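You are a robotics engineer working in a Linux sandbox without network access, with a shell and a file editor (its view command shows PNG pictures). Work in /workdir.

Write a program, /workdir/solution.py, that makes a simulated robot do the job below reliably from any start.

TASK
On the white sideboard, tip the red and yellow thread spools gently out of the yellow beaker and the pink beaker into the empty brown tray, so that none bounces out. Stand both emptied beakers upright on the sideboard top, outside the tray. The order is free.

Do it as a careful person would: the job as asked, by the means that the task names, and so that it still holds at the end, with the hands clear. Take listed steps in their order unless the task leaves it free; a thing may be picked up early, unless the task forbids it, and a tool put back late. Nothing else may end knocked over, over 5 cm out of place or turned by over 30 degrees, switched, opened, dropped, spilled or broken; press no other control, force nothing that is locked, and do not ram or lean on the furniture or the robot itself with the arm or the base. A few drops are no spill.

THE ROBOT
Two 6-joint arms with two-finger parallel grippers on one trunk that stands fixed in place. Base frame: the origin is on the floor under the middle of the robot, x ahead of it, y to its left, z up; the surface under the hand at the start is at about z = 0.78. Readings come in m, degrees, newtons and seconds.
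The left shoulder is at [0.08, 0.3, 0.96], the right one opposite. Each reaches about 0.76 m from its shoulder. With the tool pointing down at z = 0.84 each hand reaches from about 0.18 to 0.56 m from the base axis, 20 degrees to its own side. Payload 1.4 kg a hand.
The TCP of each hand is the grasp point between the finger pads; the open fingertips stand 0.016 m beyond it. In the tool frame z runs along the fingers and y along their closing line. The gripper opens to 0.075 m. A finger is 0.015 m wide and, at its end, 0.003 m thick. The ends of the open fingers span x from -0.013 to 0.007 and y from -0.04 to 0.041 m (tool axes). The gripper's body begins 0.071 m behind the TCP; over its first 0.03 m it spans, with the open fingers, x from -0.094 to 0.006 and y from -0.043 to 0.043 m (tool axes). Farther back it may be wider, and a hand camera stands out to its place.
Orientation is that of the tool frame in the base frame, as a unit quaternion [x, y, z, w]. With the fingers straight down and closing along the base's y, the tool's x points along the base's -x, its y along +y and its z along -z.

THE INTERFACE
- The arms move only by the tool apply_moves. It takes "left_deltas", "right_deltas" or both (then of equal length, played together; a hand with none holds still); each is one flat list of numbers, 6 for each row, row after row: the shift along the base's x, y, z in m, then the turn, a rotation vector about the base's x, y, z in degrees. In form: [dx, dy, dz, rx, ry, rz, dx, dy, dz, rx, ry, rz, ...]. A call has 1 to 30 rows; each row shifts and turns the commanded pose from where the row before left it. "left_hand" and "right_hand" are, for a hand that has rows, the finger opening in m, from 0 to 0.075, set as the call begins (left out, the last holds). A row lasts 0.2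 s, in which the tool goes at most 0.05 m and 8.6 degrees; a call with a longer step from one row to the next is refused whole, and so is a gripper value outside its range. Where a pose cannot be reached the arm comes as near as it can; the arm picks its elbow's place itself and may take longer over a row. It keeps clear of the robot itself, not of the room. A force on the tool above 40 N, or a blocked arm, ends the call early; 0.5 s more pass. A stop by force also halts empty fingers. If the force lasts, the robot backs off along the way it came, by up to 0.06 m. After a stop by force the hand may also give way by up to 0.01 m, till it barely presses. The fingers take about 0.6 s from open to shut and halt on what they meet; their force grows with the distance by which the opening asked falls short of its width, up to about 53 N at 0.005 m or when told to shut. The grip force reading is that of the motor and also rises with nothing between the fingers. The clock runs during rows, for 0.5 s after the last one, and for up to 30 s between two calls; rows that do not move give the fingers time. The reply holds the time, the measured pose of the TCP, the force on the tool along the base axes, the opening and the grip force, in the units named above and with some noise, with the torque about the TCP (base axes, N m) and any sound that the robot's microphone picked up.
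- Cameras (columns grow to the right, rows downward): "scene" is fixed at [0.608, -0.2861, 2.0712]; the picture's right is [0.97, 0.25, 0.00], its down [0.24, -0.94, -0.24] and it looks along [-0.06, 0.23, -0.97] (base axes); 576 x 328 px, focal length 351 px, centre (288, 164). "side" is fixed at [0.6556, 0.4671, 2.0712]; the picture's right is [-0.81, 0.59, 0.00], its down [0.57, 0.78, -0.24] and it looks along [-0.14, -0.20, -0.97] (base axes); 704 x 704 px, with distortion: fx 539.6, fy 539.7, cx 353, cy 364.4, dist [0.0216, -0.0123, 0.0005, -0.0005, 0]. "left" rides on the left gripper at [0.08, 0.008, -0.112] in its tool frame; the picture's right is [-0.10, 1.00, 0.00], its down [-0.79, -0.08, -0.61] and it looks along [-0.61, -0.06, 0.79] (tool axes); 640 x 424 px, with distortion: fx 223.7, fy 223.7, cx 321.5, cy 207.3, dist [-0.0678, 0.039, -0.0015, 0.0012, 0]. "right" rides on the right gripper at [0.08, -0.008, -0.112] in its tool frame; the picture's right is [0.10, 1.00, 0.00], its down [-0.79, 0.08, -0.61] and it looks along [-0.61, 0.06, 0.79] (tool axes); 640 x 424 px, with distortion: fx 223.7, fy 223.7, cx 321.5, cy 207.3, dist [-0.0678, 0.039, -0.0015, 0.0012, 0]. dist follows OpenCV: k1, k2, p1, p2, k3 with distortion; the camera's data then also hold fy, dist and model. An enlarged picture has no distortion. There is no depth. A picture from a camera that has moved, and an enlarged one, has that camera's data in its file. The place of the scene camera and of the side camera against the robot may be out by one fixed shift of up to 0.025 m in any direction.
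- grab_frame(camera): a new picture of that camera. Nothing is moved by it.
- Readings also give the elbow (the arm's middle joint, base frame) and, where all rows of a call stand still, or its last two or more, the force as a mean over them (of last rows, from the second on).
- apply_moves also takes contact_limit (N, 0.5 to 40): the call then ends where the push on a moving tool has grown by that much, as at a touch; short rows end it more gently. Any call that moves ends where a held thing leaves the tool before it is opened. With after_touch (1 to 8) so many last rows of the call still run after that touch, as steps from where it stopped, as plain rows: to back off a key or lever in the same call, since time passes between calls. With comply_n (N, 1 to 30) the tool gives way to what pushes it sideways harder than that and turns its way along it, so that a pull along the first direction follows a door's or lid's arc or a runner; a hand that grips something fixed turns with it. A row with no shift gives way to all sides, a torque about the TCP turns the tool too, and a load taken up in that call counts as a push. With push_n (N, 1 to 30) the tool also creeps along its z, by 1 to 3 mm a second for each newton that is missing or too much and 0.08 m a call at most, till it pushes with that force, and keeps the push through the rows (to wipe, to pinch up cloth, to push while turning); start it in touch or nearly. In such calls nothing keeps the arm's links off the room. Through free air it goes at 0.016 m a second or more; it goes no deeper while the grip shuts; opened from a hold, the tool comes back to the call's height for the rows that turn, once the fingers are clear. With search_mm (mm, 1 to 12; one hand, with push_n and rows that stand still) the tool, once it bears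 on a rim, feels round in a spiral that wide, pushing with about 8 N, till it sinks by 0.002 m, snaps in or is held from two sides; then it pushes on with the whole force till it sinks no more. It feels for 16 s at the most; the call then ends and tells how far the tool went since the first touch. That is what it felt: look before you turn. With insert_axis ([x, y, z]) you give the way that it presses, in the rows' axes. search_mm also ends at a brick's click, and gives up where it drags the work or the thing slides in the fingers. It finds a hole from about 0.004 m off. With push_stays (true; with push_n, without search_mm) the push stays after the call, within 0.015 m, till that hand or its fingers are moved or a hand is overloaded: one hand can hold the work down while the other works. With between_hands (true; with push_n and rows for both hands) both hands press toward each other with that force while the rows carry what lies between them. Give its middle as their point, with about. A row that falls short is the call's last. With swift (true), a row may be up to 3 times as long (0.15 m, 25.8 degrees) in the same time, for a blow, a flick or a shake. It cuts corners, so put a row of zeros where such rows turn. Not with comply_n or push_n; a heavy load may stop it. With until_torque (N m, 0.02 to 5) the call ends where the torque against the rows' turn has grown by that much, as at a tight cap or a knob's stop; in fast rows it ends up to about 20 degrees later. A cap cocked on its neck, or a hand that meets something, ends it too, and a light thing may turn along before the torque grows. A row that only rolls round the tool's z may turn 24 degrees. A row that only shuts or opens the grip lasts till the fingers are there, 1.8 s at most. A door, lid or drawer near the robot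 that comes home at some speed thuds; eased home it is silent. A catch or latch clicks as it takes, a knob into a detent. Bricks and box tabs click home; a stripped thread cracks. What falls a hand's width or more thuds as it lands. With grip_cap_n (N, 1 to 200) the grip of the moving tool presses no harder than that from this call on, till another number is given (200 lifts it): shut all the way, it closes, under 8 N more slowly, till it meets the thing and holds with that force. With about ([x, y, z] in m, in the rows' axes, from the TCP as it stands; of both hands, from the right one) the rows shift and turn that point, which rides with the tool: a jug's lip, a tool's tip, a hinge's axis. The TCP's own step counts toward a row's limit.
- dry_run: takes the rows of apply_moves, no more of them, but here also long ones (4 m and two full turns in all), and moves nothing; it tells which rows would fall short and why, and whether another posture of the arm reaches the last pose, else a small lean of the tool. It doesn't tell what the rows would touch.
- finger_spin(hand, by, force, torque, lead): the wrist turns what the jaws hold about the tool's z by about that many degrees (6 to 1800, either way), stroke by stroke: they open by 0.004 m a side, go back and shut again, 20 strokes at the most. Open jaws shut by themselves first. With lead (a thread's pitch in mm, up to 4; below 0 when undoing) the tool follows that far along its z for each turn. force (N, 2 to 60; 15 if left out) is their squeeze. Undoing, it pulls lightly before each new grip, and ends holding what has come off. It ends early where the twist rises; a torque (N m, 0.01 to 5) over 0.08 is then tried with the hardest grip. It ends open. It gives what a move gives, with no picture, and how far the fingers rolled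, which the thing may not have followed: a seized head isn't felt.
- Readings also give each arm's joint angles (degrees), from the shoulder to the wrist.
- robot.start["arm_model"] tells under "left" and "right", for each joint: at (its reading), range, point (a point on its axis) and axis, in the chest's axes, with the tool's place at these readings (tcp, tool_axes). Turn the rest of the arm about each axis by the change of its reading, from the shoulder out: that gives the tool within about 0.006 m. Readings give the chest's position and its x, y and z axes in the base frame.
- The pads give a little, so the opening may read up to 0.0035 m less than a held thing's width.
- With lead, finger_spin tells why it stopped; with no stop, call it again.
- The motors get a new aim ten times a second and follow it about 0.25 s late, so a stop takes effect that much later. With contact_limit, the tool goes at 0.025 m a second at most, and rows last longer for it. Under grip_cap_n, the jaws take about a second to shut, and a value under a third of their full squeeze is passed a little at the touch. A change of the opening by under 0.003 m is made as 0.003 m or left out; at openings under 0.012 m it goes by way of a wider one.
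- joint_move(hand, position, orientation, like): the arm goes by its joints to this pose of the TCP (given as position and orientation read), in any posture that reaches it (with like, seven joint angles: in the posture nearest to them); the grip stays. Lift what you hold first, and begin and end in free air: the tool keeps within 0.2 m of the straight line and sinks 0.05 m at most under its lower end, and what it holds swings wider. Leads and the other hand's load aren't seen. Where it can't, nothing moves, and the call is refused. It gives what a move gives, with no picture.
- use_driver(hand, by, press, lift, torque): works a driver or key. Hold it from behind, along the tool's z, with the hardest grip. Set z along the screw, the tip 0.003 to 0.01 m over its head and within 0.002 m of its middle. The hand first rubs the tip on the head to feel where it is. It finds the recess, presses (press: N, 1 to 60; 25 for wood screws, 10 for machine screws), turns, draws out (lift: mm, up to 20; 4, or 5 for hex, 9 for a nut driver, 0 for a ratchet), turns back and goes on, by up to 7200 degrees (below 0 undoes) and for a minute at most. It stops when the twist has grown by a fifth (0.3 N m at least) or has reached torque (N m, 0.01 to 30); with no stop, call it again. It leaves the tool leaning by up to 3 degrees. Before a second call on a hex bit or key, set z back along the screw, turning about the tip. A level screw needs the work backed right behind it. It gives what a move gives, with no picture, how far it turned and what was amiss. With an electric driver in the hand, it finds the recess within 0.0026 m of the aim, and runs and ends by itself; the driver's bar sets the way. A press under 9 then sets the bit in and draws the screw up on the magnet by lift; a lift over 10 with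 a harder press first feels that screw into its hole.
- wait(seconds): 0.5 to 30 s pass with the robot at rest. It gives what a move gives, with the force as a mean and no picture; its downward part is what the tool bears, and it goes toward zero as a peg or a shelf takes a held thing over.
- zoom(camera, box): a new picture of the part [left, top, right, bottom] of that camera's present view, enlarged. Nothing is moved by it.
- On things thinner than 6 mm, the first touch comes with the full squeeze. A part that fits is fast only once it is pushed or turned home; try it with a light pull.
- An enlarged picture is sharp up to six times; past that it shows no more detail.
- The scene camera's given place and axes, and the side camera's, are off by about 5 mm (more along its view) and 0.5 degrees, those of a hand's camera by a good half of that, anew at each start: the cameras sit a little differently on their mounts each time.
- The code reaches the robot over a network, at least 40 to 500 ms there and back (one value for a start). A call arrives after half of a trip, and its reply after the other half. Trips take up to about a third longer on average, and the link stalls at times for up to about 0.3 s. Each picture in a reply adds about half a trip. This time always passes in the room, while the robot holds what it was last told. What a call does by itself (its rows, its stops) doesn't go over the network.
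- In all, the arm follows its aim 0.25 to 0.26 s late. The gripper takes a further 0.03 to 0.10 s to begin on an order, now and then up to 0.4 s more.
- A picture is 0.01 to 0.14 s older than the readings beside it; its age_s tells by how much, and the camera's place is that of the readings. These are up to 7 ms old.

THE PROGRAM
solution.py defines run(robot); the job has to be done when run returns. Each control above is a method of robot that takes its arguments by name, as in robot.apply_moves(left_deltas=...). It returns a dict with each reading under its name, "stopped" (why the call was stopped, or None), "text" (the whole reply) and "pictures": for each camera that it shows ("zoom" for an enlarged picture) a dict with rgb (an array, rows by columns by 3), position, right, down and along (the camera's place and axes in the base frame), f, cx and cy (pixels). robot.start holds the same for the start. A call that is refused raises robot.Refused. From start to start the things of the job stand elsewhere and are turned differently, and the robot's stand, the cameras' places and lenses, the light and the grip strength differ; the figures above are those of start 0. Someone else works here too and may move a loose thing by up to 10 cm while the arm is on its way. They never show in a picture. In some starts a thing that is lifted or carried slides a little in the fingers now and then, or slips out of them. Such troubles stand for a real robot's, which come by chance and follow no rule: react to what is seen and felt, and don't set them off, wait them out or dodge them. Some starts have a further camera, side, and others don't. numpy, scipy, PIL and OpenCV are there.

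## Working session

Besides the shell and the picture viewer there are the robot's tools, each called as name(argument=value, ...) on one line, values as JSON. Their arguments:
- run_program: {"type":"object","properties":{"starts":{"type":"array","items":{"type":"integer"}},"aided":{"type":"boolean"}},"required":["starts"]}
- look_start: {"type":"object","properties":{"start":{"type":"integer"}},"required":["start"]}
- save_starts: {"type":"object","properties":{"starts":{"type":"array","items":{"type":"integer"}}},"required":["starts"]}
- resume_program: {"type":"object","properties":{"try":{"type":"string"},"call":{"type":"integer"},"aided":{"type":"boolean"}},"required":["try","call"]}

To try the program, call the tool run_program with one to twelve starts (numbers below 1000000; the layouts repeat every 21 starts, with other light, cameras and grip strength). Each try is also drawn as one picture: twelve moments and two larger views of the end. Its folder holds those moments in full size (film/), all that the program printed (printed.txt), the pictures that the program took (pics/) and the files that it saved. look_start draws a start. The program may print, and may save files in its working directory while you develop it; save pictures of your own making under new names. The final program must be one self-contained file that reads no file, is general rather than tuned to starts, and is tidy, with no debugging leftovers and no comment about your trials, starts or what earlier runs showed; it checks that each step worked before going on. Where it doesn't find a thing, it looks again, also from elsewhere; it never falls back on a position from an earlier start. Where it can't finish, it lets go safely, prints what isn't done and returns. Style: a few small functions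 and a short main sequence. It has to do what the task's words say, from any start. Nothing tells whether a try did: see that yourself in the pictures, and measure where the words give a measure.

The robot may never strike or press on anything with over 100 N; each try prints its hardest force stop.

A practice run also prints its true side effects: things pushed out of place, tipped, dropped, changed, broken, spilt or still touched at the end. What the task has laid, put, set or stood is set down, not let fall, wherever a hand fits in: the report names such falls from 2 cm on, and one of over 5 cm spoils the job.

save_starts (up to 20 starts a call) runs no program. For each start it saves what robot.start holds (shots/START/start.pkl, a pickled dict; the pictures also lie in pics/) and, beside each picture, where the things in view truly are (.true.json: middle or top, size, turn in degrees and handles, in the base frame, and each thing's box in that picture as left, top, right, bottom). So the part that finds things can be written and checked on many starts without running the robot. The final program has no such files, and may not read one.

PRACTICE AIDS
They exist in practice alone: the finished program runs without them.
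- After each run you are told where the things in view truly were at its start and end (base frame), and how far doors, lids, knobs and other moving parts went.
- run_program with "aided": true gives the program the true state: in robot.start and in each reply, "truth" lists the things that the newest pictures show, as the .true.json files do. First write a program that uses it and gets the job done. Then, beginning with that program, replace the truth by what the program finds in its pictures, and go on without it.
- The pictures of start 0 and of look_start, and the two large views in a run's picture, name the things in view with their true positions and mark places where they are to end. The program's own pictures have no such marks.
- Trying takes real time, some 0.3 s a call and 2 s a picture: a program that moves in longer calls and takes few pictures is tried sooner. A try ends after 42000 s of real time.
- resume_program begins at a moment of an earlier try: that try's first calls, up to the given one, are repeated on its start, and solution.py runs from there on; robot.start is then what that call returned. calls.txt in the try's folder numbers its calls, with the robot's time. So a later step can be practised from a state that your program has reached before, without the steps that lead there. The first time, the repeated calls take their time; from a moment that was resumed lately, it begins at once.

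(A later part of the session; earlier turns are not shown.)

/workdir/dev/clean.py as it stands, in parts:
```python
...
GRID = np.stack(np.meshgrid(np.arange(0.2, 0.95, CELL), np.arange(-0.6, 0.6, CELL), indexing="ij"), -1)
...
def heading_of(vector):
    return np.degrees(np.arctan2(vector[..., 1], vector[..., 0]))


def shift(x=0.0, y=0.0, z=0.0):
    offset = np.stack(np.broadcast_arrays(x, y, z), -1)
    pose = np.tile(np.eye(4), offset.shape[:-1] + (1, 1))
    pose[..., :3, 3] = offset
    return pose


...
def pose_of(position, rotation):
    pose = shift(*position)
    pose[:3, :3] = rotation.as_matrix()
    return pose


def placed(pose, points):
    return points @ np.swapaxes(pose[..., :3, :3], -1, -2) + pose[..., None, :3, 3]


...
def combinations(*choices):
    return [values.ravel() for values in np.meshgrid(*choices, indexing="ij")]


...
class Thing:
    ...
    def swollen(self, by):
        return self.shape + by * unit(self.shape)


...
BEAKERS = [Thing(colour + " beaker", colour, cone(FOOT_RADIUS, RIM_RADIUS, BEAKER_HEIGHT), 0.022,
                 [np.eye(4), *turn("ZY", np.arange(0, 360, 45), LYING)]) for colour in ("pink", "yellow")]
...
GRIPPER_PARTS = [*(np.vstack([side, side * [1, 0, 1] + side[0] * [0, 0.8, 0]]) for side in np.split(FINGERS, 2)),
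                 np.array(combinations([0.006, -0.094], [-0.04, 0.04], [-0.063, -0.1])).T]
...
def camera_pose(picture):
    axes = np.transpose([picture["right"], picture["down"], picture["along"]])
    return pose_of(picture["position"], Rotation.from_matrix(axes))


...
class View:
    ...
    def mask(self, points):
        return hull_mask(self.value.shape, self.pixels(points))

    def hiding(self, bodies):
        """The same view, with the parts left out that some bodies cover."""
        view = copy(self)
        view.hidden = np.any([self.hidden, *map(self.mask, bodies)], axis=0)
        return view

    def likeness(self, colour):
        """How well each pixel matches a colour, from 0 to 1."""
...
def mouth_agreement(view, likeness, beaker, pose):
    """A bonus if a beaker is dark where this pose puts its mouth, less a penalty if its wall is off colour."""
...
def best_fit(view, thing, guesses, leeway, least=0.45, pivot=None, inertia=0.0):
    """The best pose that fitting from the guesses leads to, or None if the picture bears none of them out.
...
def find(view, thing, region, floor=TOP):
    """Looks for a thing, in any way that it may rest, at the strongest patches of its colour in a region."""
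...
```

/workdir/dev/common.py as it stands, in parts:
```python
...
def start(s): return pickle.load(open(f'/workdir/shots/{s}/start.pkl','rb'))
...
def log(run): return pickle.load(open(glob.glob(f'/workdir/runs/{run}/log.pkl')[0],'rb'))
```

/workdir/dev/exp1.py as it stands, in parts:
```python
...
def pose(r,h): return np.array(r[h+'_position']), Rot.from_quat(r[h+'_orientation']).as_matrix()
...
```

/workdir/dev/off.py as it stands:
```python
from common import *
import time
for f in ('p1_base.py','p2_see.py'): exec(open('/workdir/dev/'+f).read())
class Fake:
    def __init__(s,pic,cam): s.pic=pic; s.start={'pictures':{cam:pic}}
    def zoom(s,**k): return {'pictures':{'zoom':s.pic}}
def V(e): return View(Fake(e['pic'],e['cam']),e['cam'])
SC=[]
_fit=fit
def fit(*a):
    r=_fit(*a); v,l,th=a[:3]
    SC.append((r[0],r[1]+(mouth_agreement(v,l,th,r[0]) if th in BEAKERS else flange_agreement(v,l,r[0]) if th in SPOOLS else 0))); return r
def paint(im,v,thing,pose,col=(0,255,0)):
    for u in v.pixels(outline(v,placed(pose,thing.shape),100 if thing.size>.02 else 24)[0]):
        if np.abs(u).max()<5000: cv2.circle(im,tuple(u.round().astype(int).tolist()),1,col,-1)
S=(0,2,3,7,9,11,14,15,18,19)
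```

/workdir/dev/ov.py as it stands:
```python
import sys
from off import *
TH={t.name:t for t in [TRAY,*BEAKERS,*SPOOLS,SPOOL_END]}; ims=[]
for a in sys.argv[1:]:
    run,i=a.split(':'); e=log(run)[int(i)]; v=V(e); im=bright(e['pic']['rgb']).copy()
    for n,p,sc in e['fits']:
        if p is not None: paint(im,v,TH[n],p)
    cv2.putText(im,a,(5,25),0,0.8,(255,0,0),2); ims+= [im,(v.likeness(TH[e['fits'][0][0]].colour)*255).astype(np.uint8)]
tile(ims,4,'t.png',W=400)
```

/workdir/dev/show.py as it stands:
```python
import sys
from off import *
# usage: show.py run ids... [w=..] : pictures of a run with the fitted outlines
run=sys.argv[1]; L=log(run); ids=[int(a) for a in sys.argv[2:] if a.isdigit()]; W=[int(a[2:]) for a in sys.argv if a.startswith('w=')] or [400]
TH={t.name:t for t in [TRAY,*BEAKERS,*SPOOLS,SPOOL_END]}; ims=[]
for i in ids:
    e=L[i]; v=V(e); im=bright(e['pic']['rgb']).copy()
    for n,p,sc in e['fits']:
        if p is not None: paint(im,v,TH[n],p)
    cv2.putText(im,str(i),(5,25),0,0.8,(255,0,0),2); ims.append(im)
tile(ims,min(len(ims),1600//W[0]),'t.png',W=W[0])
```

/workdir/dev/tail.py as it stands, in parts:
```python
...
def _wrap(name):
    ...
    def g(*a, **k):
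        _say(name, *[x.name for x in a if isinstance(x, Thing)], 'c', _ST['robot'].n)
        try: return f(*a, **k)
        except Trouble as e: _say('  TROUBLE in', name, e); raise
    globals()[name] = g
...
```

run_program(starts=[22,24,26,27,28,30], aided=true)

```text
start 22: the program ran to its end; ended at 431 s after 189 calls; force stops 0; side effects: none; picture: runs/015_start22/film.png
truly, at the start (base frame, m): plastic beaker middle [0.47, -0.25, 0.823], turned 0.0 degrees; catch-all tray middle [0.482, 0.039, 0.8], turned 88.0 degrees; thread spool middle [0.47, -0.25, 0.809], turned 0.0 degrees; sideboard top top [0.602, 0.045, 0.78], turned -90.0 degrees; plastic beaker middle [0.47, 0.25, 0.823], turned 0.0 degrees; thread spool middle [0.47, 0.25, 0.809], turned 0.0 degrees; toothbrush middle [0.401, 0.41, 0.787], turned -30.0 degrees; hand sanitiser bottle middle [0.36, -0.495, 0.83], turned -60.0 degrees; hand wipes pack middle [0.455, 0.52, 0.85], turned -15.0 degrees; baby oil bottle middle [0.55, -0.47, 0.868], turned 0.0 degrees; sticky notes pack middle [0.441, 0.08, 0.795], turned 178.0 degrees; baby wipes pack middle [0.455, 0.52, 0.807], turned 160.0 degrees; carved money toad middle [0.685, 0.35, 0.845], turned 0.0 degrees; cotton pads pack middle [0.645, 0.462, 0.825], turned -5.0 degrees; tape roll middle [0.66, 0.15, 0.792], turned 0.0 degrees; card wallet case middle [0.68, -0.47, 0.791], turned 0.0 degrees
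truly, at the end (base frame, m): plastic beaker middle [0.487, -0.248, 0.823], turned -23.0 degrees; catch-all tray middle [0.482, 0.039, 0.8], turned 88.0 degrees; thread spool middle [0.411, -0.047, 0.798], turned -126.0 degrees; sideboard top top [0.602, 0.045, 0.78], turned -90.0 degrees; plastic beaker middle [0.5, 0.256, 0.823], turned 110.0 degrees; thread spool middle [0.472, 0.027, 0.809], turned -133.0 degrees; hand sanitiser bottle middle [0.36, -0.495, 0.83], turned -60.0 degrees; ballpoint pen middle [0.4, 0.637, 0.784], turned 5.0 degrees; hand wipes pack middle [0.455, 0.52, 0.85], turned -15.0 degrees; toothbrush middle [0.401, 0.41, 0.787], turned -30.0 degrees; baby wipes pack middle [0.455, 0.52, 0.807], turned 160.0 degrees
truly, parts that move: sideboard near door turns from 0 (shut) to 100 (open) degrees: 0 at the start, 0 to 0 on the way, 0 at the end; sideboard top drawer slides from 0 (shut) to 363 (open) mm: 0 at the start, 0 to 0 on the way, 0 at the end; sideboard second drawer slides from 0 (shut) to 363 (open) mm: 0 at the start, 0 to 0 on the way, 0 at the end
staged drop
the left arm was stopped: stopped in row 5 (left hand): the held thing left the tool; the commanded pose is now the measured one
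Done: both spools are in the tray, both beakers stand.

start 24: the program ran to its end; ended at 400 s after 167 calls; force stops 0; side effects: none; picture: runs/015_start24/film.png
truly, at the start (base frame, m): plastic beaker middle [0.47, -0.25, 0.823], turned 0.0 degrees; catch-all tray middle [0.497, -0.081, 0.8], turned 5.0 degrees; thread spool middle [0.47, -0.25, 0.809], turned 0.0 degrees; sideboard top top [0.602, 0.045, 0.78], turned -90.0 degrees; plastic beaker middle [0.47, 0.25, 0.823], turned 0.0 degrees; thread spool middle [0.47, 0.25, 0.809], turned 0.0 degrees; toothbrush middle [0.401, 0.41, 0.787], turned -30.0 degrees; hand sanitiser bottle middle [0.36, -0.495, 0.83], turned -60.0 degrees; hand wipes pack middle [0.455, 0.52, 0.85], turned -15.0 degrees; baby oil bottle middle [0.55, -0.47, 0.868], turned 0.0 degrees; baby wipes pack middle [0.455, 0.52, 0.807], turned 160.0 degrees; carved money toad middle [0.685, 0.35, 0.845], turned 0.0 degrees; cotton pads pack middle [0.645, 0.462, 0.825], turned -5.0 degrees; sticky notes pack middle [0.533, -0.035, 0.795], turned 95.0 degrees; tape roll middle [0.66, 0.15, 0.792], turned 0.0 degrees; card wallet case middle [0.68, -0.47, 0.791], turned 0.0 degrees
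truly, at the end (base frame, m): plastic beaker middle [0.48, -0.257, 0.823], turned -44.0 degrees; catch-all tray middle [0.497, -0.081, 0.8], turned 5.0 degrees; thread spool middle [0.378, -0.02, 0.798], turned 81.0 degrees; sideboard top top [0.602, 0.045, 0.78], turned -90.0 degrees; plastic beaker middle [0.507, 0.257, 0.823], turned 135.0 degrees; thread spool middle [0.416, -0.128, 0.798], turned 94.0 degrees; hand sanitiser bottle middle [0.36, -0.495, 0.83], turned -60.0 degrees; ballpoint pen middle [0.4, 0.637, 0.784], turned 5.0 degrees; hand wipes pack middle [0.455, 0.52, 0.85], turned -15.0 degrees; toothbrush middle [0.401, 0.41, 0.787], turned -30.0 degrees; baby wipes pack middle [0.455, 0.52, 0.807], turned 160.0 degrees
truly, parts that move: sideboard near door turns from 0 (shut) to 100 (open) degrees: 0 at the start, 0 to 0 on the way, 0 at the end; sideboard top drawer slides from 0 (shut) to 363 (open) mm: 0 at the start, 0 to 0 on the way, 0 at the end; sideboard second drawer slides from 0 (shut) to 363 (open) mm: 0 at the start, 0 to 0 on the way, 0 at the end
staged drop
Done: both spools are in the tray, both beakers stand.

start 26: the program ran to its end; ended at 451 s after 194 calls; force stops 0; side effects: beaker tipped; picture: runs/015_start26/film.png
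truly, at the start (base frame, m): plastic beaker middle [0.52, -0.3, 0.823], turned 0.0 degrees; catch-all tray middle [0.518, -0.083, 0.8], turned -79.0 degrees; thread spool middle [0.52, -0.3, 0.809], turned 0.0 degrees; sideboard top top [0.652, -0.005, 0.78], turned -90.0 degrees; plastic beaker middle [0.52, 0.2, 0.823], turned 0.0 degrees; thread spool middle [0.52, 0.2, 0.809], turned 0.0 degrees; hand sanitiser bottle middle [0.41, -0.545, 0.83], turned -60.0 degrees; toothbrush middle [0.451, 0.36, 0.787], turned -30.0 degrees; hand wipes pack middle [0.505, 0.47, 0.85], turned -15.0 degrees; baby wipes pack middle [0.505, 0.47, 0.807], turned 160.0 degrees; baby oil bottle middle [0.6, -0.52, 0.868], turned 0.0 degrees; ballpoint pen middle [0.45, 0.587, 0.784], turned 5.0 degrees; cotton pads pack middle [0.695, 0.412, 0.825], turned -5.0 degrees; carved money toad middle [0.735, 0.3, 0.845], turned 0.0 degrees; tape roll middle [0.71, 0.1, 0.792], turned 0.0 degrees; sideboard far door middle [0.403, 0.405, 0.48], turned to 0.0 degrees (shut 0.0, open 100.0)
truly, at the end (base frame, m): plastic beaker middle [0.542, -0.307, 0.823], turned 0.0 degrees; catch-all tray middle [0.518, -0.083, 0.8], turned -79.0 degrees; thread spool middle [0.473, -0.034, 0.798], turned 21.0 degrees; sideboard top top [0.652, -0.005, 0.78], turned -90.0 degrees; plastic beaker middle [0.638, 0.139, 0.81], turned -126.0 degrees; thread spool middle [0.638, 0.136, 0.797], turned 58.0 degrees; hand sanitiser bottle middle [0.41, -0.545, 0.83], turned -60.0 degrees; ballpoint pen middle [0.45, 0.587, 0.784], turned 5.0 degrees; hand wipes pack middle [0.505, 0.47, 0.85], turned -15.0 degrees
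truly, parts that move: sideboard far door turns from 0 (shut) to 100 (open) degrees: 0 at the start, 0 to 0 on the way, 0 at the end; sideboard near door turns from 0 (shut) to 100 (open) degrees: 0 at the start, 0 to 0 on the way, 0 at the end; sideboard top drawer slides from 0 (shut) to 363 (open) mm: 0 at the start, 0 to 0 on the way, 0 at the end; sideboard second drawer slides from 0 (shut) to 363 (open) mm: 0 at the start, 0 to 0 on the way, 0 at the end
staged drop
there is no way to grip the pink beaker
there is no way to grip the pink beaker
there is no way to grip the pink beaker
there is no way to grip the pink beaker
there is no way to grip the pink beaker
there is no way to grip the pink beaker
Not done: the yellow spool was not seen in the tray; the pink beaker was not seen standing beside it

start 27: the program ran to its end; ended at 629 s after 254 calls; force stops 0; side effects: beaker tipped; beaker was dropped, not set down; picture: runs/015_start27/film.png
truly, at the start (base frame, m): plastic beaker middle [0.57, -0.3, 0.823], turned 0.0 degrees; catch-all tray middle [0.551, -0.067, 0.8], turned 77.0 degrees; thread spool middle [0.57, -0.3, 0.809], turned 0.0 degrees; sideboard top top [0.702, -0.005, 0.78], turned -90.0 degrees; plastic beaker middle [0.57, 0.2, 0.823], turned 0.0 degrees; thread spool middle [0.57, 0.2, 0.809], turned 0.0 degrees; toothbrush middle [0.501, 0.36, 0.787], turned -30.0 degrees; hand sanitiser bottle middle [0.46, -0.545, 0.83], turned -60.0 degrees; hand wipes pack middle [0.555, 0.47, 0.85], turned -15.0 degrees; baby wipes pack middle [0.555, 0.47, 0.807], turned 160.0 degrees; ballpoint pen middle [0.5, 0.587, 0.784], turned 5.0 degrees; baby oil bottle middle [0.65, -0.52, 0.868], turned 0.0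 degrees; sticky notes pack middle [0.519, -0.018, 0.795], turned 167.0 degrees; cotton pads pack middle [0.745, 0.412, 0.825], turned -5.0 degrees; carved money toad middle [0.785, 0.3, 0.845], turned 0.0 degrees; sideboard far door middle [0.453, 0.405, 0.48], turned to 0.0 degrees (shut 0.0, open 100.0)
truly, at the end (base frame, m): plastic beaker middle [0.549, -0.294, 0.823], turned -3.0 degrees; catch-all tray middle [0.551, -0.068, 0.8], turned 77.0 degrees; thread spool middle [0.555, 0.056, 0.798], turned 68.0 degrees; sideboard top top [0.702, -0.005, 0.78], turned -90.0 degrees; plastic beaker middle [0.507, -0.157, 0.814], turned 109.0 degrees; thread spool middle [0.622, -0.127, 0.798], turned 167.0 degrees; hand sanitiser bottle middle [0.46, -0.545, 0.83], turned -60.0 degrees; ballpoint pen middle [0.5, 0.587, 0.784], turned 5.0 degrees
truly, parts that move: sideboard far door turns from 0 (shut) to 100 (open) degrees: 0 at the start, 0 to 0 on the way, 0 at the end; sideboard top drawer slides from 0 (shut) to 363 (open) mm: 0 at the start, 0 to 0 on the way, 0 at the end; sideboard second drawer slides from 0 (shut) to 363 (open) mm: 0 at the start, 0 to 0 on the way, 0 at the end; sideboard near door turns from 0 (shut) to 100 (open) degrees: 0 at the start, 0 to 0 on the way, 0 at the end
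staged drop
there is no way to grip the pink beaker
the hand has not reached the pink beaker
the hand has not reached the pink beaker
there is no way to grip the pink beaker
there is no way to grip the pink beaker
there is no way to set the pink beaker down
the yellow beaker has moved as the hand came near
Not done: the yellow spool was not seen in the tray; the pink beaker was not seen standing beside it

start 28: the program ran to its end; ended at 264 s after 115 calls; force stops 0; side effects: none; picture: runs/015_start28/film.png
truly, at the start (base frame, m): plastic beaker middle [0.52, -0.3, 0.823], turned 0.0 degrees; catch-all tray middle [0.511, -0.037, 0.8], turned 88.0 degrees; thread spool middle [0.52, -0.3, 0.809], turned 0.0 degrees; sideboard top top [0.652, -0.005, 0.78], turned -90.0 degrees; plastic beaker middle [0.52, 0.2, 0.823], turned 0.0 degrees; thread spool middle [0.52, 0.2, 0.809], turned 0.0 degrees; hand sanitiser bottle middle [0.41, -0.545, 0.83], turned -60.0 degrees; toothbrush middle [0.451, 0.36, 0.787], turned -30.0 degrees; hand wipes pack middle [0.505, 0.47, 0.85], turned -15.0 degrees; baby wipes pack middle [0.505, 0.47, 0.807], turned 160.0 degrees; baby oil bottle middle [0.6, -0.52, 0.868], turned 0.0 degrees; ballpoint pen middle [0.45, 0.587, 0.784], turned 5.0 degrees; sticky notes pack middle [0.47, 0.004, 0.795], turned 178.0 degrees; cotton pads pack middle [0.695, 0.412, 0.825], turned -5.0 degrees; carved money toad middle [0.735, 0.3, 0.845], turned 0.0 degrees; tape roll middle [0.71, 0.1, 0.792], turned 0.0 degrees
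truly, at the end (base frame, m): plastic beaker middle [0.528, -0.301, 0.823], turned 0.0 degrees; catch-all tray middle [0.511, -0.037, 0.8], turned 88.0 degrees; thread spool middle [0.46, -0.055, 0.808], turned -146.0 degrees; sideboard top top [0.652, -0.005, 0.78], turned -90.0 degrees; plastic beaker middle [0.53, 0.186, 0.823], turned 35.0 degrees; thread spool middle [0.573, -0.123, 0.798], turned -56.0 degrees; hand sanitiser bottle middle [0.41, -0.545, 0.83], turned -60.0 degrees; ballpoint pen middle [0.45, 0.587, 0.784], turned 5.0 degrees
truly, parts that move: sideboard near door turns from 0 (shut) to 100 (open) degrees: 0 at the start, 0 to 0 on the way, 0 at the end; sideboard top drawer slides from 0 (shut) to 363 (open) mm: 0 at the start, 0 to 0 on the way, 0 at the end; sideboard second drawer slides from 0 (shut) to 363 (open) mm: 0 at the start, 0 to 0 on the way, 0 at the end
staged drop
Done: both spools are in the tray, both beakers stand.

start 30: the program ran to its end; ended at 514 s after 208 calls; force stops 0; side effects: none; picture: runs/015_start30/film.png
truly, at the start (base frame, m): plastic beaker middle [0.52, -0.25, 0.823], turned 0.0 degrees; catch-all tray middle [0.508, -0.029, 0.8], turned 109.0 degrees; thread spool middle [0.52, -0.25, 0.809], turned 0.0 degrees; sideboard top top [0.652, 0.045, 0.78], turned -90.0 degrees; plastic beaker middle [0.52, 0.25, 0.823], turned 0.0 degrees; thread spool middle [0.52, 0.25, 0.809], turned 0.0 degrees; toothbrush middle [0.451, 0.41, 0.787], turned -30.0 degrees; hand sanitiser bottle middle [0.41, -0.495, 0.83], turned -60.0 degrees; hand wipes pack middle [0.505, 0.52, 0.85], turned -15.0 degrees; baby wipes pack middle [0.505, 0.52, 0.807], turned 160.0 degrees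; baby oil bottle middle [0.6, -0.47, 0.868], turned 0.0 degrees; sticky notes pack middle [0.455, -0.004, 0.795], turned -161.0 degrees; cotton pads pack middle [0.695, 0.462, 0.825], turned -5.0 degrees; carved money toad middle [0.735, 0.35, 0.845], turned 0.0 degrees; ballpoint pen middle [0.45, 0.637, 0.784], turned 5.0 degrees; tape roll middle [0.71, 0.15, 0.792], turned 0.0 degrees
truly, at the end (base frame, m): plastic beaker middle [0.487, -0.141, 0.827], turned -5.0 degrees; catch-all tray middle [0.508, -0.029, 0.8], turned 109.0 degrees; thread spool middle [0.48, -0.137, 0.813], turned -70.0 degrees; sideboard top top [0.652, 0.045, 0.78], turned -90.0 degrees; plastic beaker middle [0.554, 0.243, 0.823], turned 0.0 degrees; thread spool middle [0.553, -0.038, 0.798], turned 138.0 degrees; hand sanitiser bottle middle [0.41, -0.495, 0.83], turned -60.0 degrees; ballpoint pen middle [0.45, 0.637, 0.784], turned 5.0 degrees; hand wipes pack middle [0.505, 0.52, 0.85], turned -15.0 degrees; toothbrush middle [0.451, 0.41, 0.787], turned -30.0 degrees; baby wipes pack middle [0.505, 0.52, 0.807], turned 160.0 degrees
truly, parts that move: sideboard near door turns from 0 (shut) to 100 (open) degrees: 0 at the start, 0 to 0 on the way, 0 at the end; sideboard top drawer slides from 0 (shut) to 363 (open) mm: 0 at the start, 0 to 0 on the way, 0 at the end
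staged drop
the yellow beaker has moved as the hand came near
the yellow beaker has moved as the hand came near
the yellow beaker has moved as the hand came near
the yellow beaker has moved as the hand came near
the yellow beaker has moved as the hand came near
the yellow beaker has moved as the hand came near
Not done: the red spool was not seen in the tray; the yellow beaker was not seen standing beside it
```

```bash
cd /workdir/dev && for s in 22 24 26 27 28 30; do echo == $s; grep -E "STAGED|^(empty|raise_fallen|gather)|TROUBLE in (empty|raise|gather)" ../runs/015_start$s/log.txt | cut -c1-230 | sed 's/plastic //g; s/thread //g; s/TROUBLE in//' | awk '{printf "%s | ", $0} END{print ""}' | cut -c1-900; done
```

```text
== 22
empty pink beaker c 4 |   STAGED drop [('beaker', [470, -250, 823], 0), ('spool', [470, -250, 809], 0), ('beaker', [388, 252, 810], 86), ('spool', [393, 252, 797], 91)] |    empty staged drop | raise_fallen pink beaker c 29 |    raise_fallen the left arm was stopped: stopped in row 5 (left hand): the held thing left the tool; the commanded pose is now the measured one | raise_fallen pink beaker c 47 | raise_fallen pink beaker c 71 | empty pink beaker c 96 | empty yellow beaker c 141 | 
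== 24
empty pink beaker c 4 |   STAGED drop [('beaker', [470, -250, 823], 0), ('spool', [470, -250, 809], 0), ('beaker', [417, 194, 810], 86), ('spool', [419, 193, 798], 91)] |    empty staged drop | raise_fallen pink beaker c 30 | raise_fallen pink beaker c 54 | empty pink beaker c 79 | empty yellow beaker c 122 | 
== 26
empty pink beaker c 4 |   STAGED drop [('beaker', [520, -300, 823], 0), ('spool', [520, -300, 809], 0), ('beaker', [638, 139, 810], 86), ('spool', [638, 136, 797], 91)] |    empty staged drop | raise_fallen pink beaker c 32 |    raise_fallen there is no way to grip the pink beaker | raise_fallen pink beaker c 38 |    raise_fallen there is no way to grip the pink beaker | raise_fallen pink beaker c 44 |    raise_fallen there is no way to grip the pink beaker | raise_fallen pink beaker c 50 |    raise_fallen there is no way to grip the pink beaker | raise_fallen pink beaker c 56 |    raise_fallen there is no way to grip the pink beaker | raise_fallen pink beaker c 62 |    raise_fallen there is no way to grip the pink beaker | empty yellow beaker c 68 | empty yellow beaker c 108 | empty yellow beaker c 151 | 
== 27
empty pink beaker c 4 |   STAGED drop [('beaker', [570, -300, 823], 0), ('spool', [570, -300, 809], 0), ('beaker', [501, -153, 814], 86), ('spool', [622, -126, 798], 90)] |    empty staged drop | raise_fallen pink beaker c 31 |    raise_fallen there is no way to grip the pink beaker | raise_fallen pink beaker c 37 |    raise_fallen the hand has not reached the pink beaker | raise_fallen pink beaker c 51 |    raise_fallen the hand has not reached the pink beaker | raise_fallen pink beaker c 65 |    raise_fallen there is no way to grip the pink beaker | raise_fallen pink beaker c 71 |    raise_fallen there is no way to grip the pink beaker | raise_fallen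 pink beaker c 77 |    raise_fallen there is no way to set the pink beaker down | empty yellow beaker c 97 | empty yellow beaker c 142 |    empty the yellow beaker has moved as the hand came near | empty yellow beaker c 162 | empty yellow b
== 28
empty pink beaker c 4 |   STAGED drop [('beaker', [520, -300, 823], 0), ('spool', [520, -300, 809], 0), ('beaker', [483, -23, 849], 0), ('spool', [573, -123, 798], 90)] |    empty staged drop | raise_fallen pink beaker c 43 | empty yellow beaker c 67 | 
== 30
empty pink beaker c 4 | empty yellow beaker c 45 |   STAGED drop [('beaker', [487, -141, 827], 0), ('spool', [480, -137, 813], 0), ('beaker', [534, 246, 823], 0), ('spool', [553, -38, 798], 90)] |    empty staged drop | raise_fallen yellow beaker c 70 |    raise_fallen the yellow beaker has moved as the hand came near | raise_fallen yellow beaker c 78 |    raise_fallen the yellow beaker has moved as the hand came near | raise_fallen yellow beaker c 86 |    raise_fallen the yellow beaker has moved as the hand came near | raise_fallen yellow beaker c 94 |    raise_fallen the yellow beaker has moved as the hand came near | raise_fallen yellow beaker c 102 |    raise_fallen the yellow beaker has moved as the hand came near | raise_fallen yellow beaker c 110 |    raise_fallen the yellow beaker has moved as the hand came near | empty pink beaker c 118 | empty pink beaker c 163 | 
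```

```bash
cd /workdir/dev && awk '/^raise_fallen/{n++} n==1' ../runs/015_start22/log.txt | grep -v -E "scene|side" | cut -c1-130 | head -14; echo; awk '/^raise_fallen/{n++} n==2||n==6' ../runs/015_start27/log.txt | grep -v -E " scene | side |all_views|let_go" | cut -c1-130 | head -32; grep -A16 "^empty yellow beaker c 142" ../runs/015_start27/log.txt | cut -c1-130 | grep -E "#|TROUBLE in e"
```

```text
raise_fallen pink beaker c 29
  #10 c31 left look/examine pink beaker 1.10 [388, 252, 830] tilt 86 err [0, 0, 20] true tilt 86
take pink beaker c 31
  #11 c33 left look/take pink beaker 0.92 [389, 251, 815] tilt 88 err [1, -1, 5] true tilt 86
  glide 1,1,2 1,1,1
  #12 c36 left look/take pink beaker 0.92 [388, 248, 812] tilt 87 err [0, -4, 2] true tilt 86
  glide 0,1,1
  #13 c38 left look/take pink beaker 0.84 [385, 248, 810] tilt 87 err [-3, -4, 0] true tilt 86
  glide 1,0,1
  STOP call 41 stopped in row 5 (left hand): the held thing left the tool; the commanded pose is now the measured one
  TROUBLE in take the left arm was stopped: stopped in row 5 (left hand): the held thing left the tool; the commanded pose is now 
  TROUBLE in raise_fallen the left arm was stopped: stopped in row 5 (left hand): the held thing left the tool; the commanded pose
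let_go c 41
let_go c 45

raise_fallen pink beaker c 37
  #13 c39 right look/examine pink beaker 0.77 [508, -147, 827] tilt 88 err [7, 6, 13] true tilt 86
take pink beaker c 39
  #14 c41 right look/take pink beaker 0.75 [503, -155, 832] tilt 89 err [2, -2, 18] true tilt 86
  glide 0,1,2 0,1,0
  #15 c44 right look/take pink beaker 0.74 [503, -156, 833] tilt 90 err [2, -3, 19] true tilt 86
  glide 1,-1,6
  #16 c46 right look/take pink beaker 0.70 [502, -156, 831] tilt 93 err [1, -3, 17] true tilt 86
  glide -4,-1,-13
  TROUBLE in take the hand has not reached the pink beaker
  TROUBLE in raise_fallen the hand has not reached the pink beaker
raise_fallen pink beaker c 77
  #31 c79 right look/examine pink beaker 0.78 [515, -149, 824] tilt 87 err [11, 8, 10] true tilt 86
take pink beaker c 79
  #32 c81 right look/take pink beaker 0.72 [509, -156, 828] tilt 89 err [5, 1, 14] true tilt 86
  glide -2,-2,-5 -1,-2,-2
  #33 c84 right look/take pink beaker 0.71 [507, -159, 832] tilt 90 err [3, -2, 18] true tilt 86
  glide 3,-1,10
  #34 c86 right look/take pink beaker 0.65 [506, -159, 830] tilt 96 err [2, -2, 16] true tilt 86
  glide 0,0,-7
  #35 c90 right look/check pink beaker 0.56 [504, -155, 905] tilt 95 err [-2, 2, 16] true tilt 86
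  held [-3, 3, 24] [-39, 11] w 0.0632
put c 90
  TROUBLE in put there is no way to set the pink beaker down
  TROUBLE in raise_fallen there is no way to set the pink beaker down
  STOP call 92 stopped in row 2 (right hand): the force on the tool changed by as much as was asked; the commanded pose now lies o
  lowered 2 force [2.0, 1.4, 0.4] w 0.0632
empty yellow beaker c 97
sight_tray yellow beaker c 97
  plan at [612, -107] head 100 lip [70, 61, 68, 77, 85] slack 9
  #38 c100 right look/sight_tray brown tray 0.99 [552, -65, 812] tilt 1 err [1, 3, 12] true tilt 0
  plan at [628, -34] head 110 lip [50, 59, 68, 77, 85] slack 11
  #51 c145 right look/sight_tray brown tray 0.98 [556, -68, 810] tilt 0 err [5, 0, 10] true tilt 0
  #52 c147 right look/sight_tray brown tray 0.94 [562, -59, 807] tilt 2 err [11, 9, 7] true tilt 0
  #53 c149 right look/sight_tray brown tray 0.98 [556, -68, 811] tilt 0 err [5, 0, 11] true tilt 0
  #54 c151 right look/examine yellow beaker 1.09 [579, -306, 833] tilt 1 err [-2, -4, 10] true tilt 0
  #55 c153 right look/take yellow beaker 0.52 [562, -304, 834] tilt 0 err [56, -10, 11] true tilt 0
  #56 c156 right look/take yellow beaker 0.53 [554, -294, 835] tilt 2 err [46, -6, 12] true tilt 0
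  #57 c158 right look/take yellow beaker 0.86 [538, -280, 835] tilt 20 err [-5, 1, 5] true tilt 22
```

```bash
cd /workdir/dev && grep -n MOVED ../runs/015*/log.txt | cut -c9-110; python3 - <<'E'
from common import *
L=log('015_start27')
for i in range(53,60): print(i,L[i]['call'],L[i]['tag'],[(t['centre'],t['tilt']) for t in L[i]['truth'] if 'beaker' in t['name']])
E
python3 show.py 015_start27 54 55 56 57 14 16 35 13; grep -h -E "look/(take|check) (pink|yellow) beaker" ../runs/015_start{22,24,28,30}/log.txt | awk '{printf "%s ", $7} END{print ""}'
```

```text
015_start26/log.txt:24:  MOVED call 23 tape roll [9, -2, 0]
53 149 look/sight_tray [([0.581, -0.302, 0.823], 0), ([0.507, -0.157, 0.814], 86)]
54 151 look/examine [([0.581, -0.302, 0.823], 0), ([0.507, -0.157, 0.814], 86)]
55 153 look/take [([0.506, -0.294, 0.823], 0), ([0.507, -0.157, 0.814], 86)]
56 156 look/take [([0.508, -0.288, 0.823], 0), ([0.507, -0.157, 0.814], 86)]
57 158 look/take [([0.543, -0.281, 0.83], 22), ([0.507, -0.157, 0.814], 86)]
58 161 fixed_views/all_views [([0.53, -0.28, 0.823], 0), ([0.507, -0.157, 0.814], 86)]
59 162 tray_in/note_things [([0.53, -0.28, 0.823], 0), ([0.507, -0.157, 0.814], 86)]
0.63 0.72 0.64 0.73 0.92 0.92 0.84 0.90 0.92 0.86 0.89 0.84 0.91 0.92 0.80 0.85 0.80 0.92 0.92 0.82 0.88 0.88 0.77 0.98 0.93 0.73 0.77 0.85 0.77 0.85 0.75 0.71 0.78 1.10 1.09 1.10 1.05 0.95 1.00 1.00 1.02 0.93 0.73 0.90 0.89 0.67 0.83 0.82 0.93 0.94 0.95 0.82 0.85 0.90 0.96 0.82 0.81 0.54 0.75 0.85 0.83 0.87 0.75 0.91 0.83 0.94 0.94 0.87 0.84 0.76 0.85 0.95 0.91 0.87 0.81 0.86 0.78 0.90 0.87 0.83 0.83 0.37 0.37 0.37 0.37 0.37 0.37 0.96 0.92 0.86 0.75 0.77 0.75 0.95 0.96 0.88 0.85 0.80 0.83 
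```

View /workdir/dev/t.png

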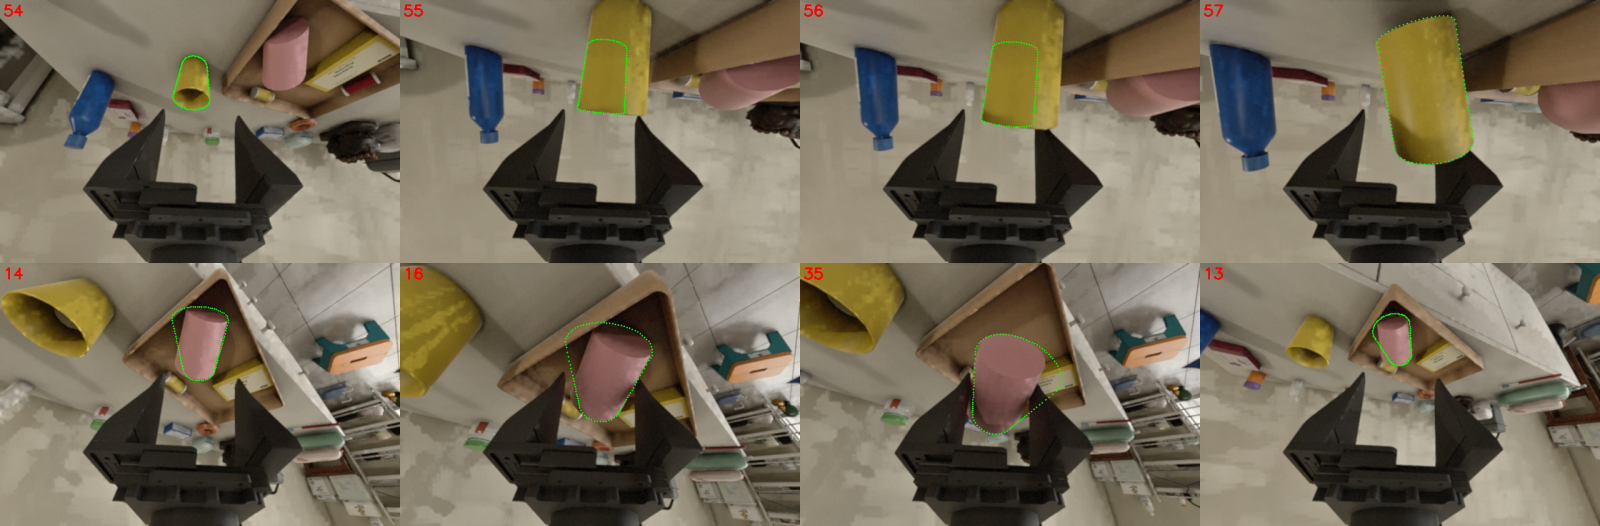

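```bash
cd /workdir/dev && python3 ov.py 015_start27:13 015_start27:14 015_start27:16 015_start30:$(grep -m1 "look/take yellow beaker 0.37" ../runs/015_start30/log.txt | awk '{print substr($1,2)}') && python3 - <<'E'
from off import *
e=log('015_start27')[14]; v=V(e)
for n,(x,y) in dict(corner=(305,60),corner2=(295,85),beaker=(325,130),beakeredge=(345,165),floor=(370,130)).items(): print(n,[round(float(a[y-3:y+3,x-3:x+3].mean()),2) for a in (v.hue,v.saturation,v.value)])
E
```

```text
corner [44.4, 0.35, -0.17]
corner2 [14.63, 0.42, -1.13]
beaker [-19.44, 0.38, 0.2]
beakeredge [-3.64, 0.34, 0.01]
floor [46.8, 0.49, -0.7]
```

View /workdir/dev/t.png

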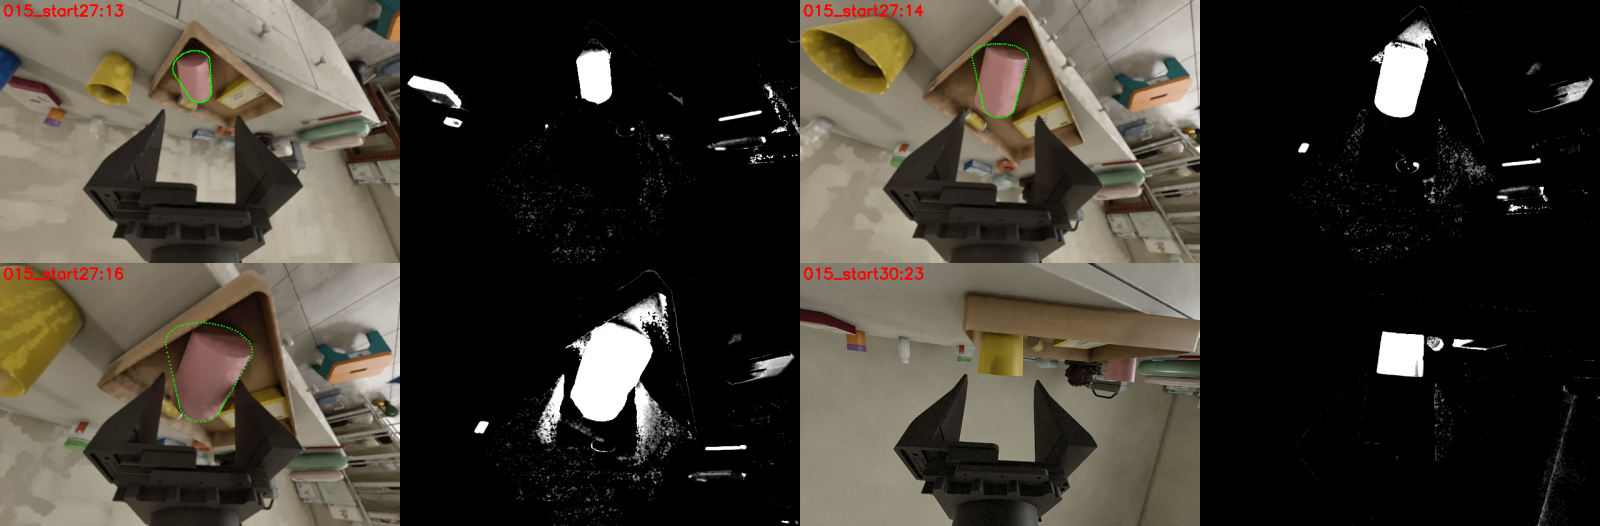

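```bash
cd /workdir/dev && python3 - <<'E'
from off import *
import off
L=log('015_start27'); th=BEAKERS[0]
print([t for t in L[13]['truth'] if 'beaker' in t['name']][-1])
for i in (13,31):
    e=L[i]; v=V(e); SC.clear(); p=find(v,th,norm(GRID-[0.5,-0.15],axis=-1)<0.09); l=v.likeness('pink')
    for q,s in sorted(SC,key=lambda x:-x[1])[:6]: print(i,round(s,2),round(mouth_agreement(v,l,th,q),2),q[:3,3].round(3),q[:3,2].round(2))
E
```

```text
{'name': 'plastic beaker', 'centre': [0.501, -0.153, 0.814], 'size': [0.07, 0.067, 0.085], 'yaw': 105.0, 'tilt': 86, 'foot_top_z': [0.767, 0.861]}
13 0.76 0.15 [ 0.507 -0.147  0.828] [-0.81 -0.58  0.04]
13 0.75 0.15 [ 0.509 -0.146  0.826] [-0.81 -0.58  0.03]
13 0.7 0.15 [ 0.513 -0.151  0.824] [-0.96 -0.29  0.04]
13 0.69 0.15 [ 0.515 -0.15   0.822] [-0.96 -0.29  0.04]
13 0.67 -0.16 [ 0.498 -0.153  0.828] [0.89 0.45 0.05]
13 0.67 -0.16 [ 0.498 -0.153  0.828] [0.88 0.47 0.06]
31 0.77 0.15 [ 0.514 -0.149  0.824] [-0.8  -0.59  0.04]
31 0.76 0.15 [ 0.515 -0.149  0.823] [-0.8  -0.59  0.04]
31 0.73 0.15 [ 0.522 -0.153  0.819] [-0.95 -0.29  0.05]
31 0.72 0.15 [ 0.526 -0.153  0.817] [-0.95 -0.29  0.04]
31 0.67 -0.16 [ 0.504 -0.157  0.825] [0.88 0.46 0.06]
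31 0.66 -0.16 [ 0.505 -0.156  0.825] [0.89 0.45 0.07]
```

```bash
cd /workdir/dev && cat > sc1.py <<'E'
# caches the parts of each candidate's score, for all logged beaker searches
from off import *
import off
from multiprocessing import Pool
def parts(view,likeness,beaker,pose):
    points=placed(pose,beaker.shape); rim=points[len(points)//2:]; m=view.mask(points)
    body=cv2.erode(m.astype(np.uint8),np.ones((5,5)))>0
    if body.sum()<20: return -9,9,9
    mouth=view.mask(rim)[body]&((view.position-rim[0])@pose[:3,2]>0)
    dark=view.value[body]<np.percentile(view.value[body],90)-0.8
    beyond=view.mask(placed(pose,beaker.swollen(0.012)))&~view.mask(placed(pose,beaker.swollen(0.003)))&~view.hidden
    return (2.0*mouth-1)@dark/max(dark.sum(),0.1*len(dark)),((1-likeness[body])*~mouth).mean(),likeness[beyond].sum()/max(beyond.sum(),1)
C=[]
def fit(*a):
    r=off._fit(*a); C.append((r[0],r[1],*parts(a[0],a[1],a[2],r[0]))); return r
off.fit=fit
def one(name):
    L=log(name); out=[]; n={}; st=start(int(name.split('start')[1])%21); last={}
    for i,e in enumerate(L):
        for th in BEAKERS:
            f=[f for f in e['fits'] if f[0]==th.name]; ts=[t for t in e['truth'] or [] if 'beaker' in t['name']]
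            if not f or not ts or 'tag' not in e: continue
            prev=last.get(th.name)
            if f[0][1] is not None: last[th.name]=f[0][1]
            if f[0][1] is None and prev is None: continue
            ref=f[0][1] if f[0][1] is not None else prev
            t=min(ts,key=lambda t:norm(ref[:3,3]-t['centre'])); key=(e['tag'],th.name,t['tilt']>45); n[key]=n.get(key,0)+1
            if n[key]>(1 if name[:3]!='015' and 'look/take'!=e['tag'] else 3) and (name,i) not in (('015_start27',55),('015_start27',56)): continue
            v=V(e); C.clear()
            if e['cam'] in('left','right'):
                tool=pose_of(st[e['cam']+'_position'],Rotation.from_quat(st[e['cam']+'_orientation'])); P=camera_pose(e['pic'])@inv(inv(tool)@camera_pose(st['pictures'][e['cam']]))
                v=v.hiding([placed(P,p) for p in GRIPPER_PARTS])
            if e['tag'] in('fixed_views/all_views','look/examine','tray_in/note_things'): find(v,th,norm(GRID-t['centre'][:2],axis=-1)<0.07)
            elif e['tag']=='look/take': best_fit(v,th,shift(*combinations([0,-.012,.012],[0]))@prev,(.01,.01,.01,4,4,4))
            elif e['tag']=='look/check': best_fit(v,th,[ref],(.01,.01,.01,4,4,4))
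            if C: out.append((name,i,e['tag'],t,list(C)))
    return out
names=[r.split('/')[-2] for r in sorted(glob.glob('/workdir/runs/*/log.pkl'))]
names=[n for n in names if n[:3] in('010','014','015') or n in('007_start0','008_start7','009_start8','009_start5')]
pickle.dump(sum(Pool(2).map(one,names),[]),open('/tmp/sc.pkl','wb'))
E
OMP_NUM_THREADS=1 timeout 570 python3 sc1.py; cat > sc2.py <<'E'
from off import *
D=pickle.load(open('/tmp/sc.pkl','rb'))
for wd,wb in ((.15,0),(.15,.6),(.08,.6),(.05,.6),(.08,1.)):
    S={}; bad=[]
    for name,i,tag,t,C in D:
        sc=[c[1]+wd*c[2]-.5*c[3]-wb*c[4] for c in C]; k=int(np.argmax(sc)); p=C[k][0]
        ok=norm(p[:3,3]-t['centre'])<0.04 and abs(np.degrees(np.arccos(p[2,2]))-t['tilt'])<15
        if ok and t['tilt']>80 and t['tilt']<90 and 'check' not in tag: ok=abs((heading_of(p[:3,2])-t['yaw']+90+90)%180-90)<15
        rival=max([s for s,c in zip(sc,C) if c[0][:3,2]@p[:3,2]<0.5],default=-1)
        if ok: S.setdefault(tag,[]).append((sc[k],sc[k]-rival))
        else: bad.append(f"{name[2:3]}{name[9:]}:{i}{tag[-5:]} {sc[k]:.2f}")
    print(wd,wb,*[f"{k[-7:]} {np.percentile(np.array(v)[:,0],[0,5,50]).round(2)} m{np.array(v)[:,1].min():.2f}" for k,v in S.items()],'\n    bad',*bad)
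E
python3 sc2.py
```

```text
0.15 0 l_views [0.81 0.85 1.1 ] m0.01 examine [0.67 0.84 1.08] m0.06 ok/take [0.11 0.63 0.88] m1.11 k/check [0.53 0.72 0.83] m1.53 _things [0.71 0.71 0.71] m0.26 
    bad 435:7check 0.60 524:8views 0.90 526:8views 0.85 526:11views 0.85 526:14views 0.84 527:10amine 0.75 527:13amine 0.77 527:14/take 0.74 527:15/take 0.73 527:16/take 0.66 527:19amine 0.76 527:55/take 0.52 527:56/take 0.53 528:10views 1.15 528:11hings 0.73
0.15 0.6 l_views [0.71 0.79 1.07] m0.00 examine [0.63 0.77 1.05] m0.06 ok/take [0.07 0.57 0.87] m1.07 k/check [0.53 0.66 0.82] m1.53 _things [0.64 0.64 0.65] m0.28 
    bad 435:7check 0.55 524:8views 0.79 526:8views 0.73 526:11views 0.75 526:14views 0.72 527:10amine 0.68 527:13amine 0.71 527:14/take 0.62 527:15/take 0.63 527:16/take 0.59 527:19amine 0.68 527:55/take 0.23 527:56/take 0.23 528:10views 1.11 528:11hings 0.70
0.08 0.6 l_views [0.71 0.75 1.  ] m0.04 examine [0.61 0.7  0.99] m0.07 ok/take [0.14 0.63 0.9 ] m1.14 k/check [0.57 0.7  0.87] m1.57 _things [0.59 0.6  0.68] m0.32 
    bad 435:7check 0.62 526:8views 0.73 526:11views 0.75 526:14views 0.71 527:14/take 0.57 527:15/take 0.57 527:16/take 0.54 527:55/take 0.23 527:56/take 0.23 528:10views 1.04 528:11hings 0.63
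0.05 0.6 l_views [0.69 0.73 0.97] m0.06 examine [0.61 0.73 0.97] m0.13 ok/take [0.17 0.66 0.91] m1.17 k/check [0.59 0.72 0.89] m1.59 _things [0.57 0.57 0.68] m0.29 
    bad 435:7check 0.65 526:8views 0.73 526:11views 0.75 526:14views 0.71 527:14/take 0.55 527:15/take 0.55 527:16/take 0.52 527:55/take 0.23 527:56/take 0.23 528:10views 1.01 528:11hings 0.61
0.08 1.0 l_views [0.63 0.68 0.98] m0.04 examine [0.59 0.68 0.97] m0.10 ok/take [0.12 0.6  0.88] m1.12 k/check [0.48 0.66 0.86] m1.48 _things [0.55 0.55 0.63] m0.34 
    bad 435:7check 0.59 526:8views 0.65 526:11views 0.68 526:14views 0.63 527:14/take 0.50 527:15/take 0.50 527:16/take 0.49 527:55/take 0.03 527:56/take 0.03 528:10views 1.01 528:11hings 0.61
```

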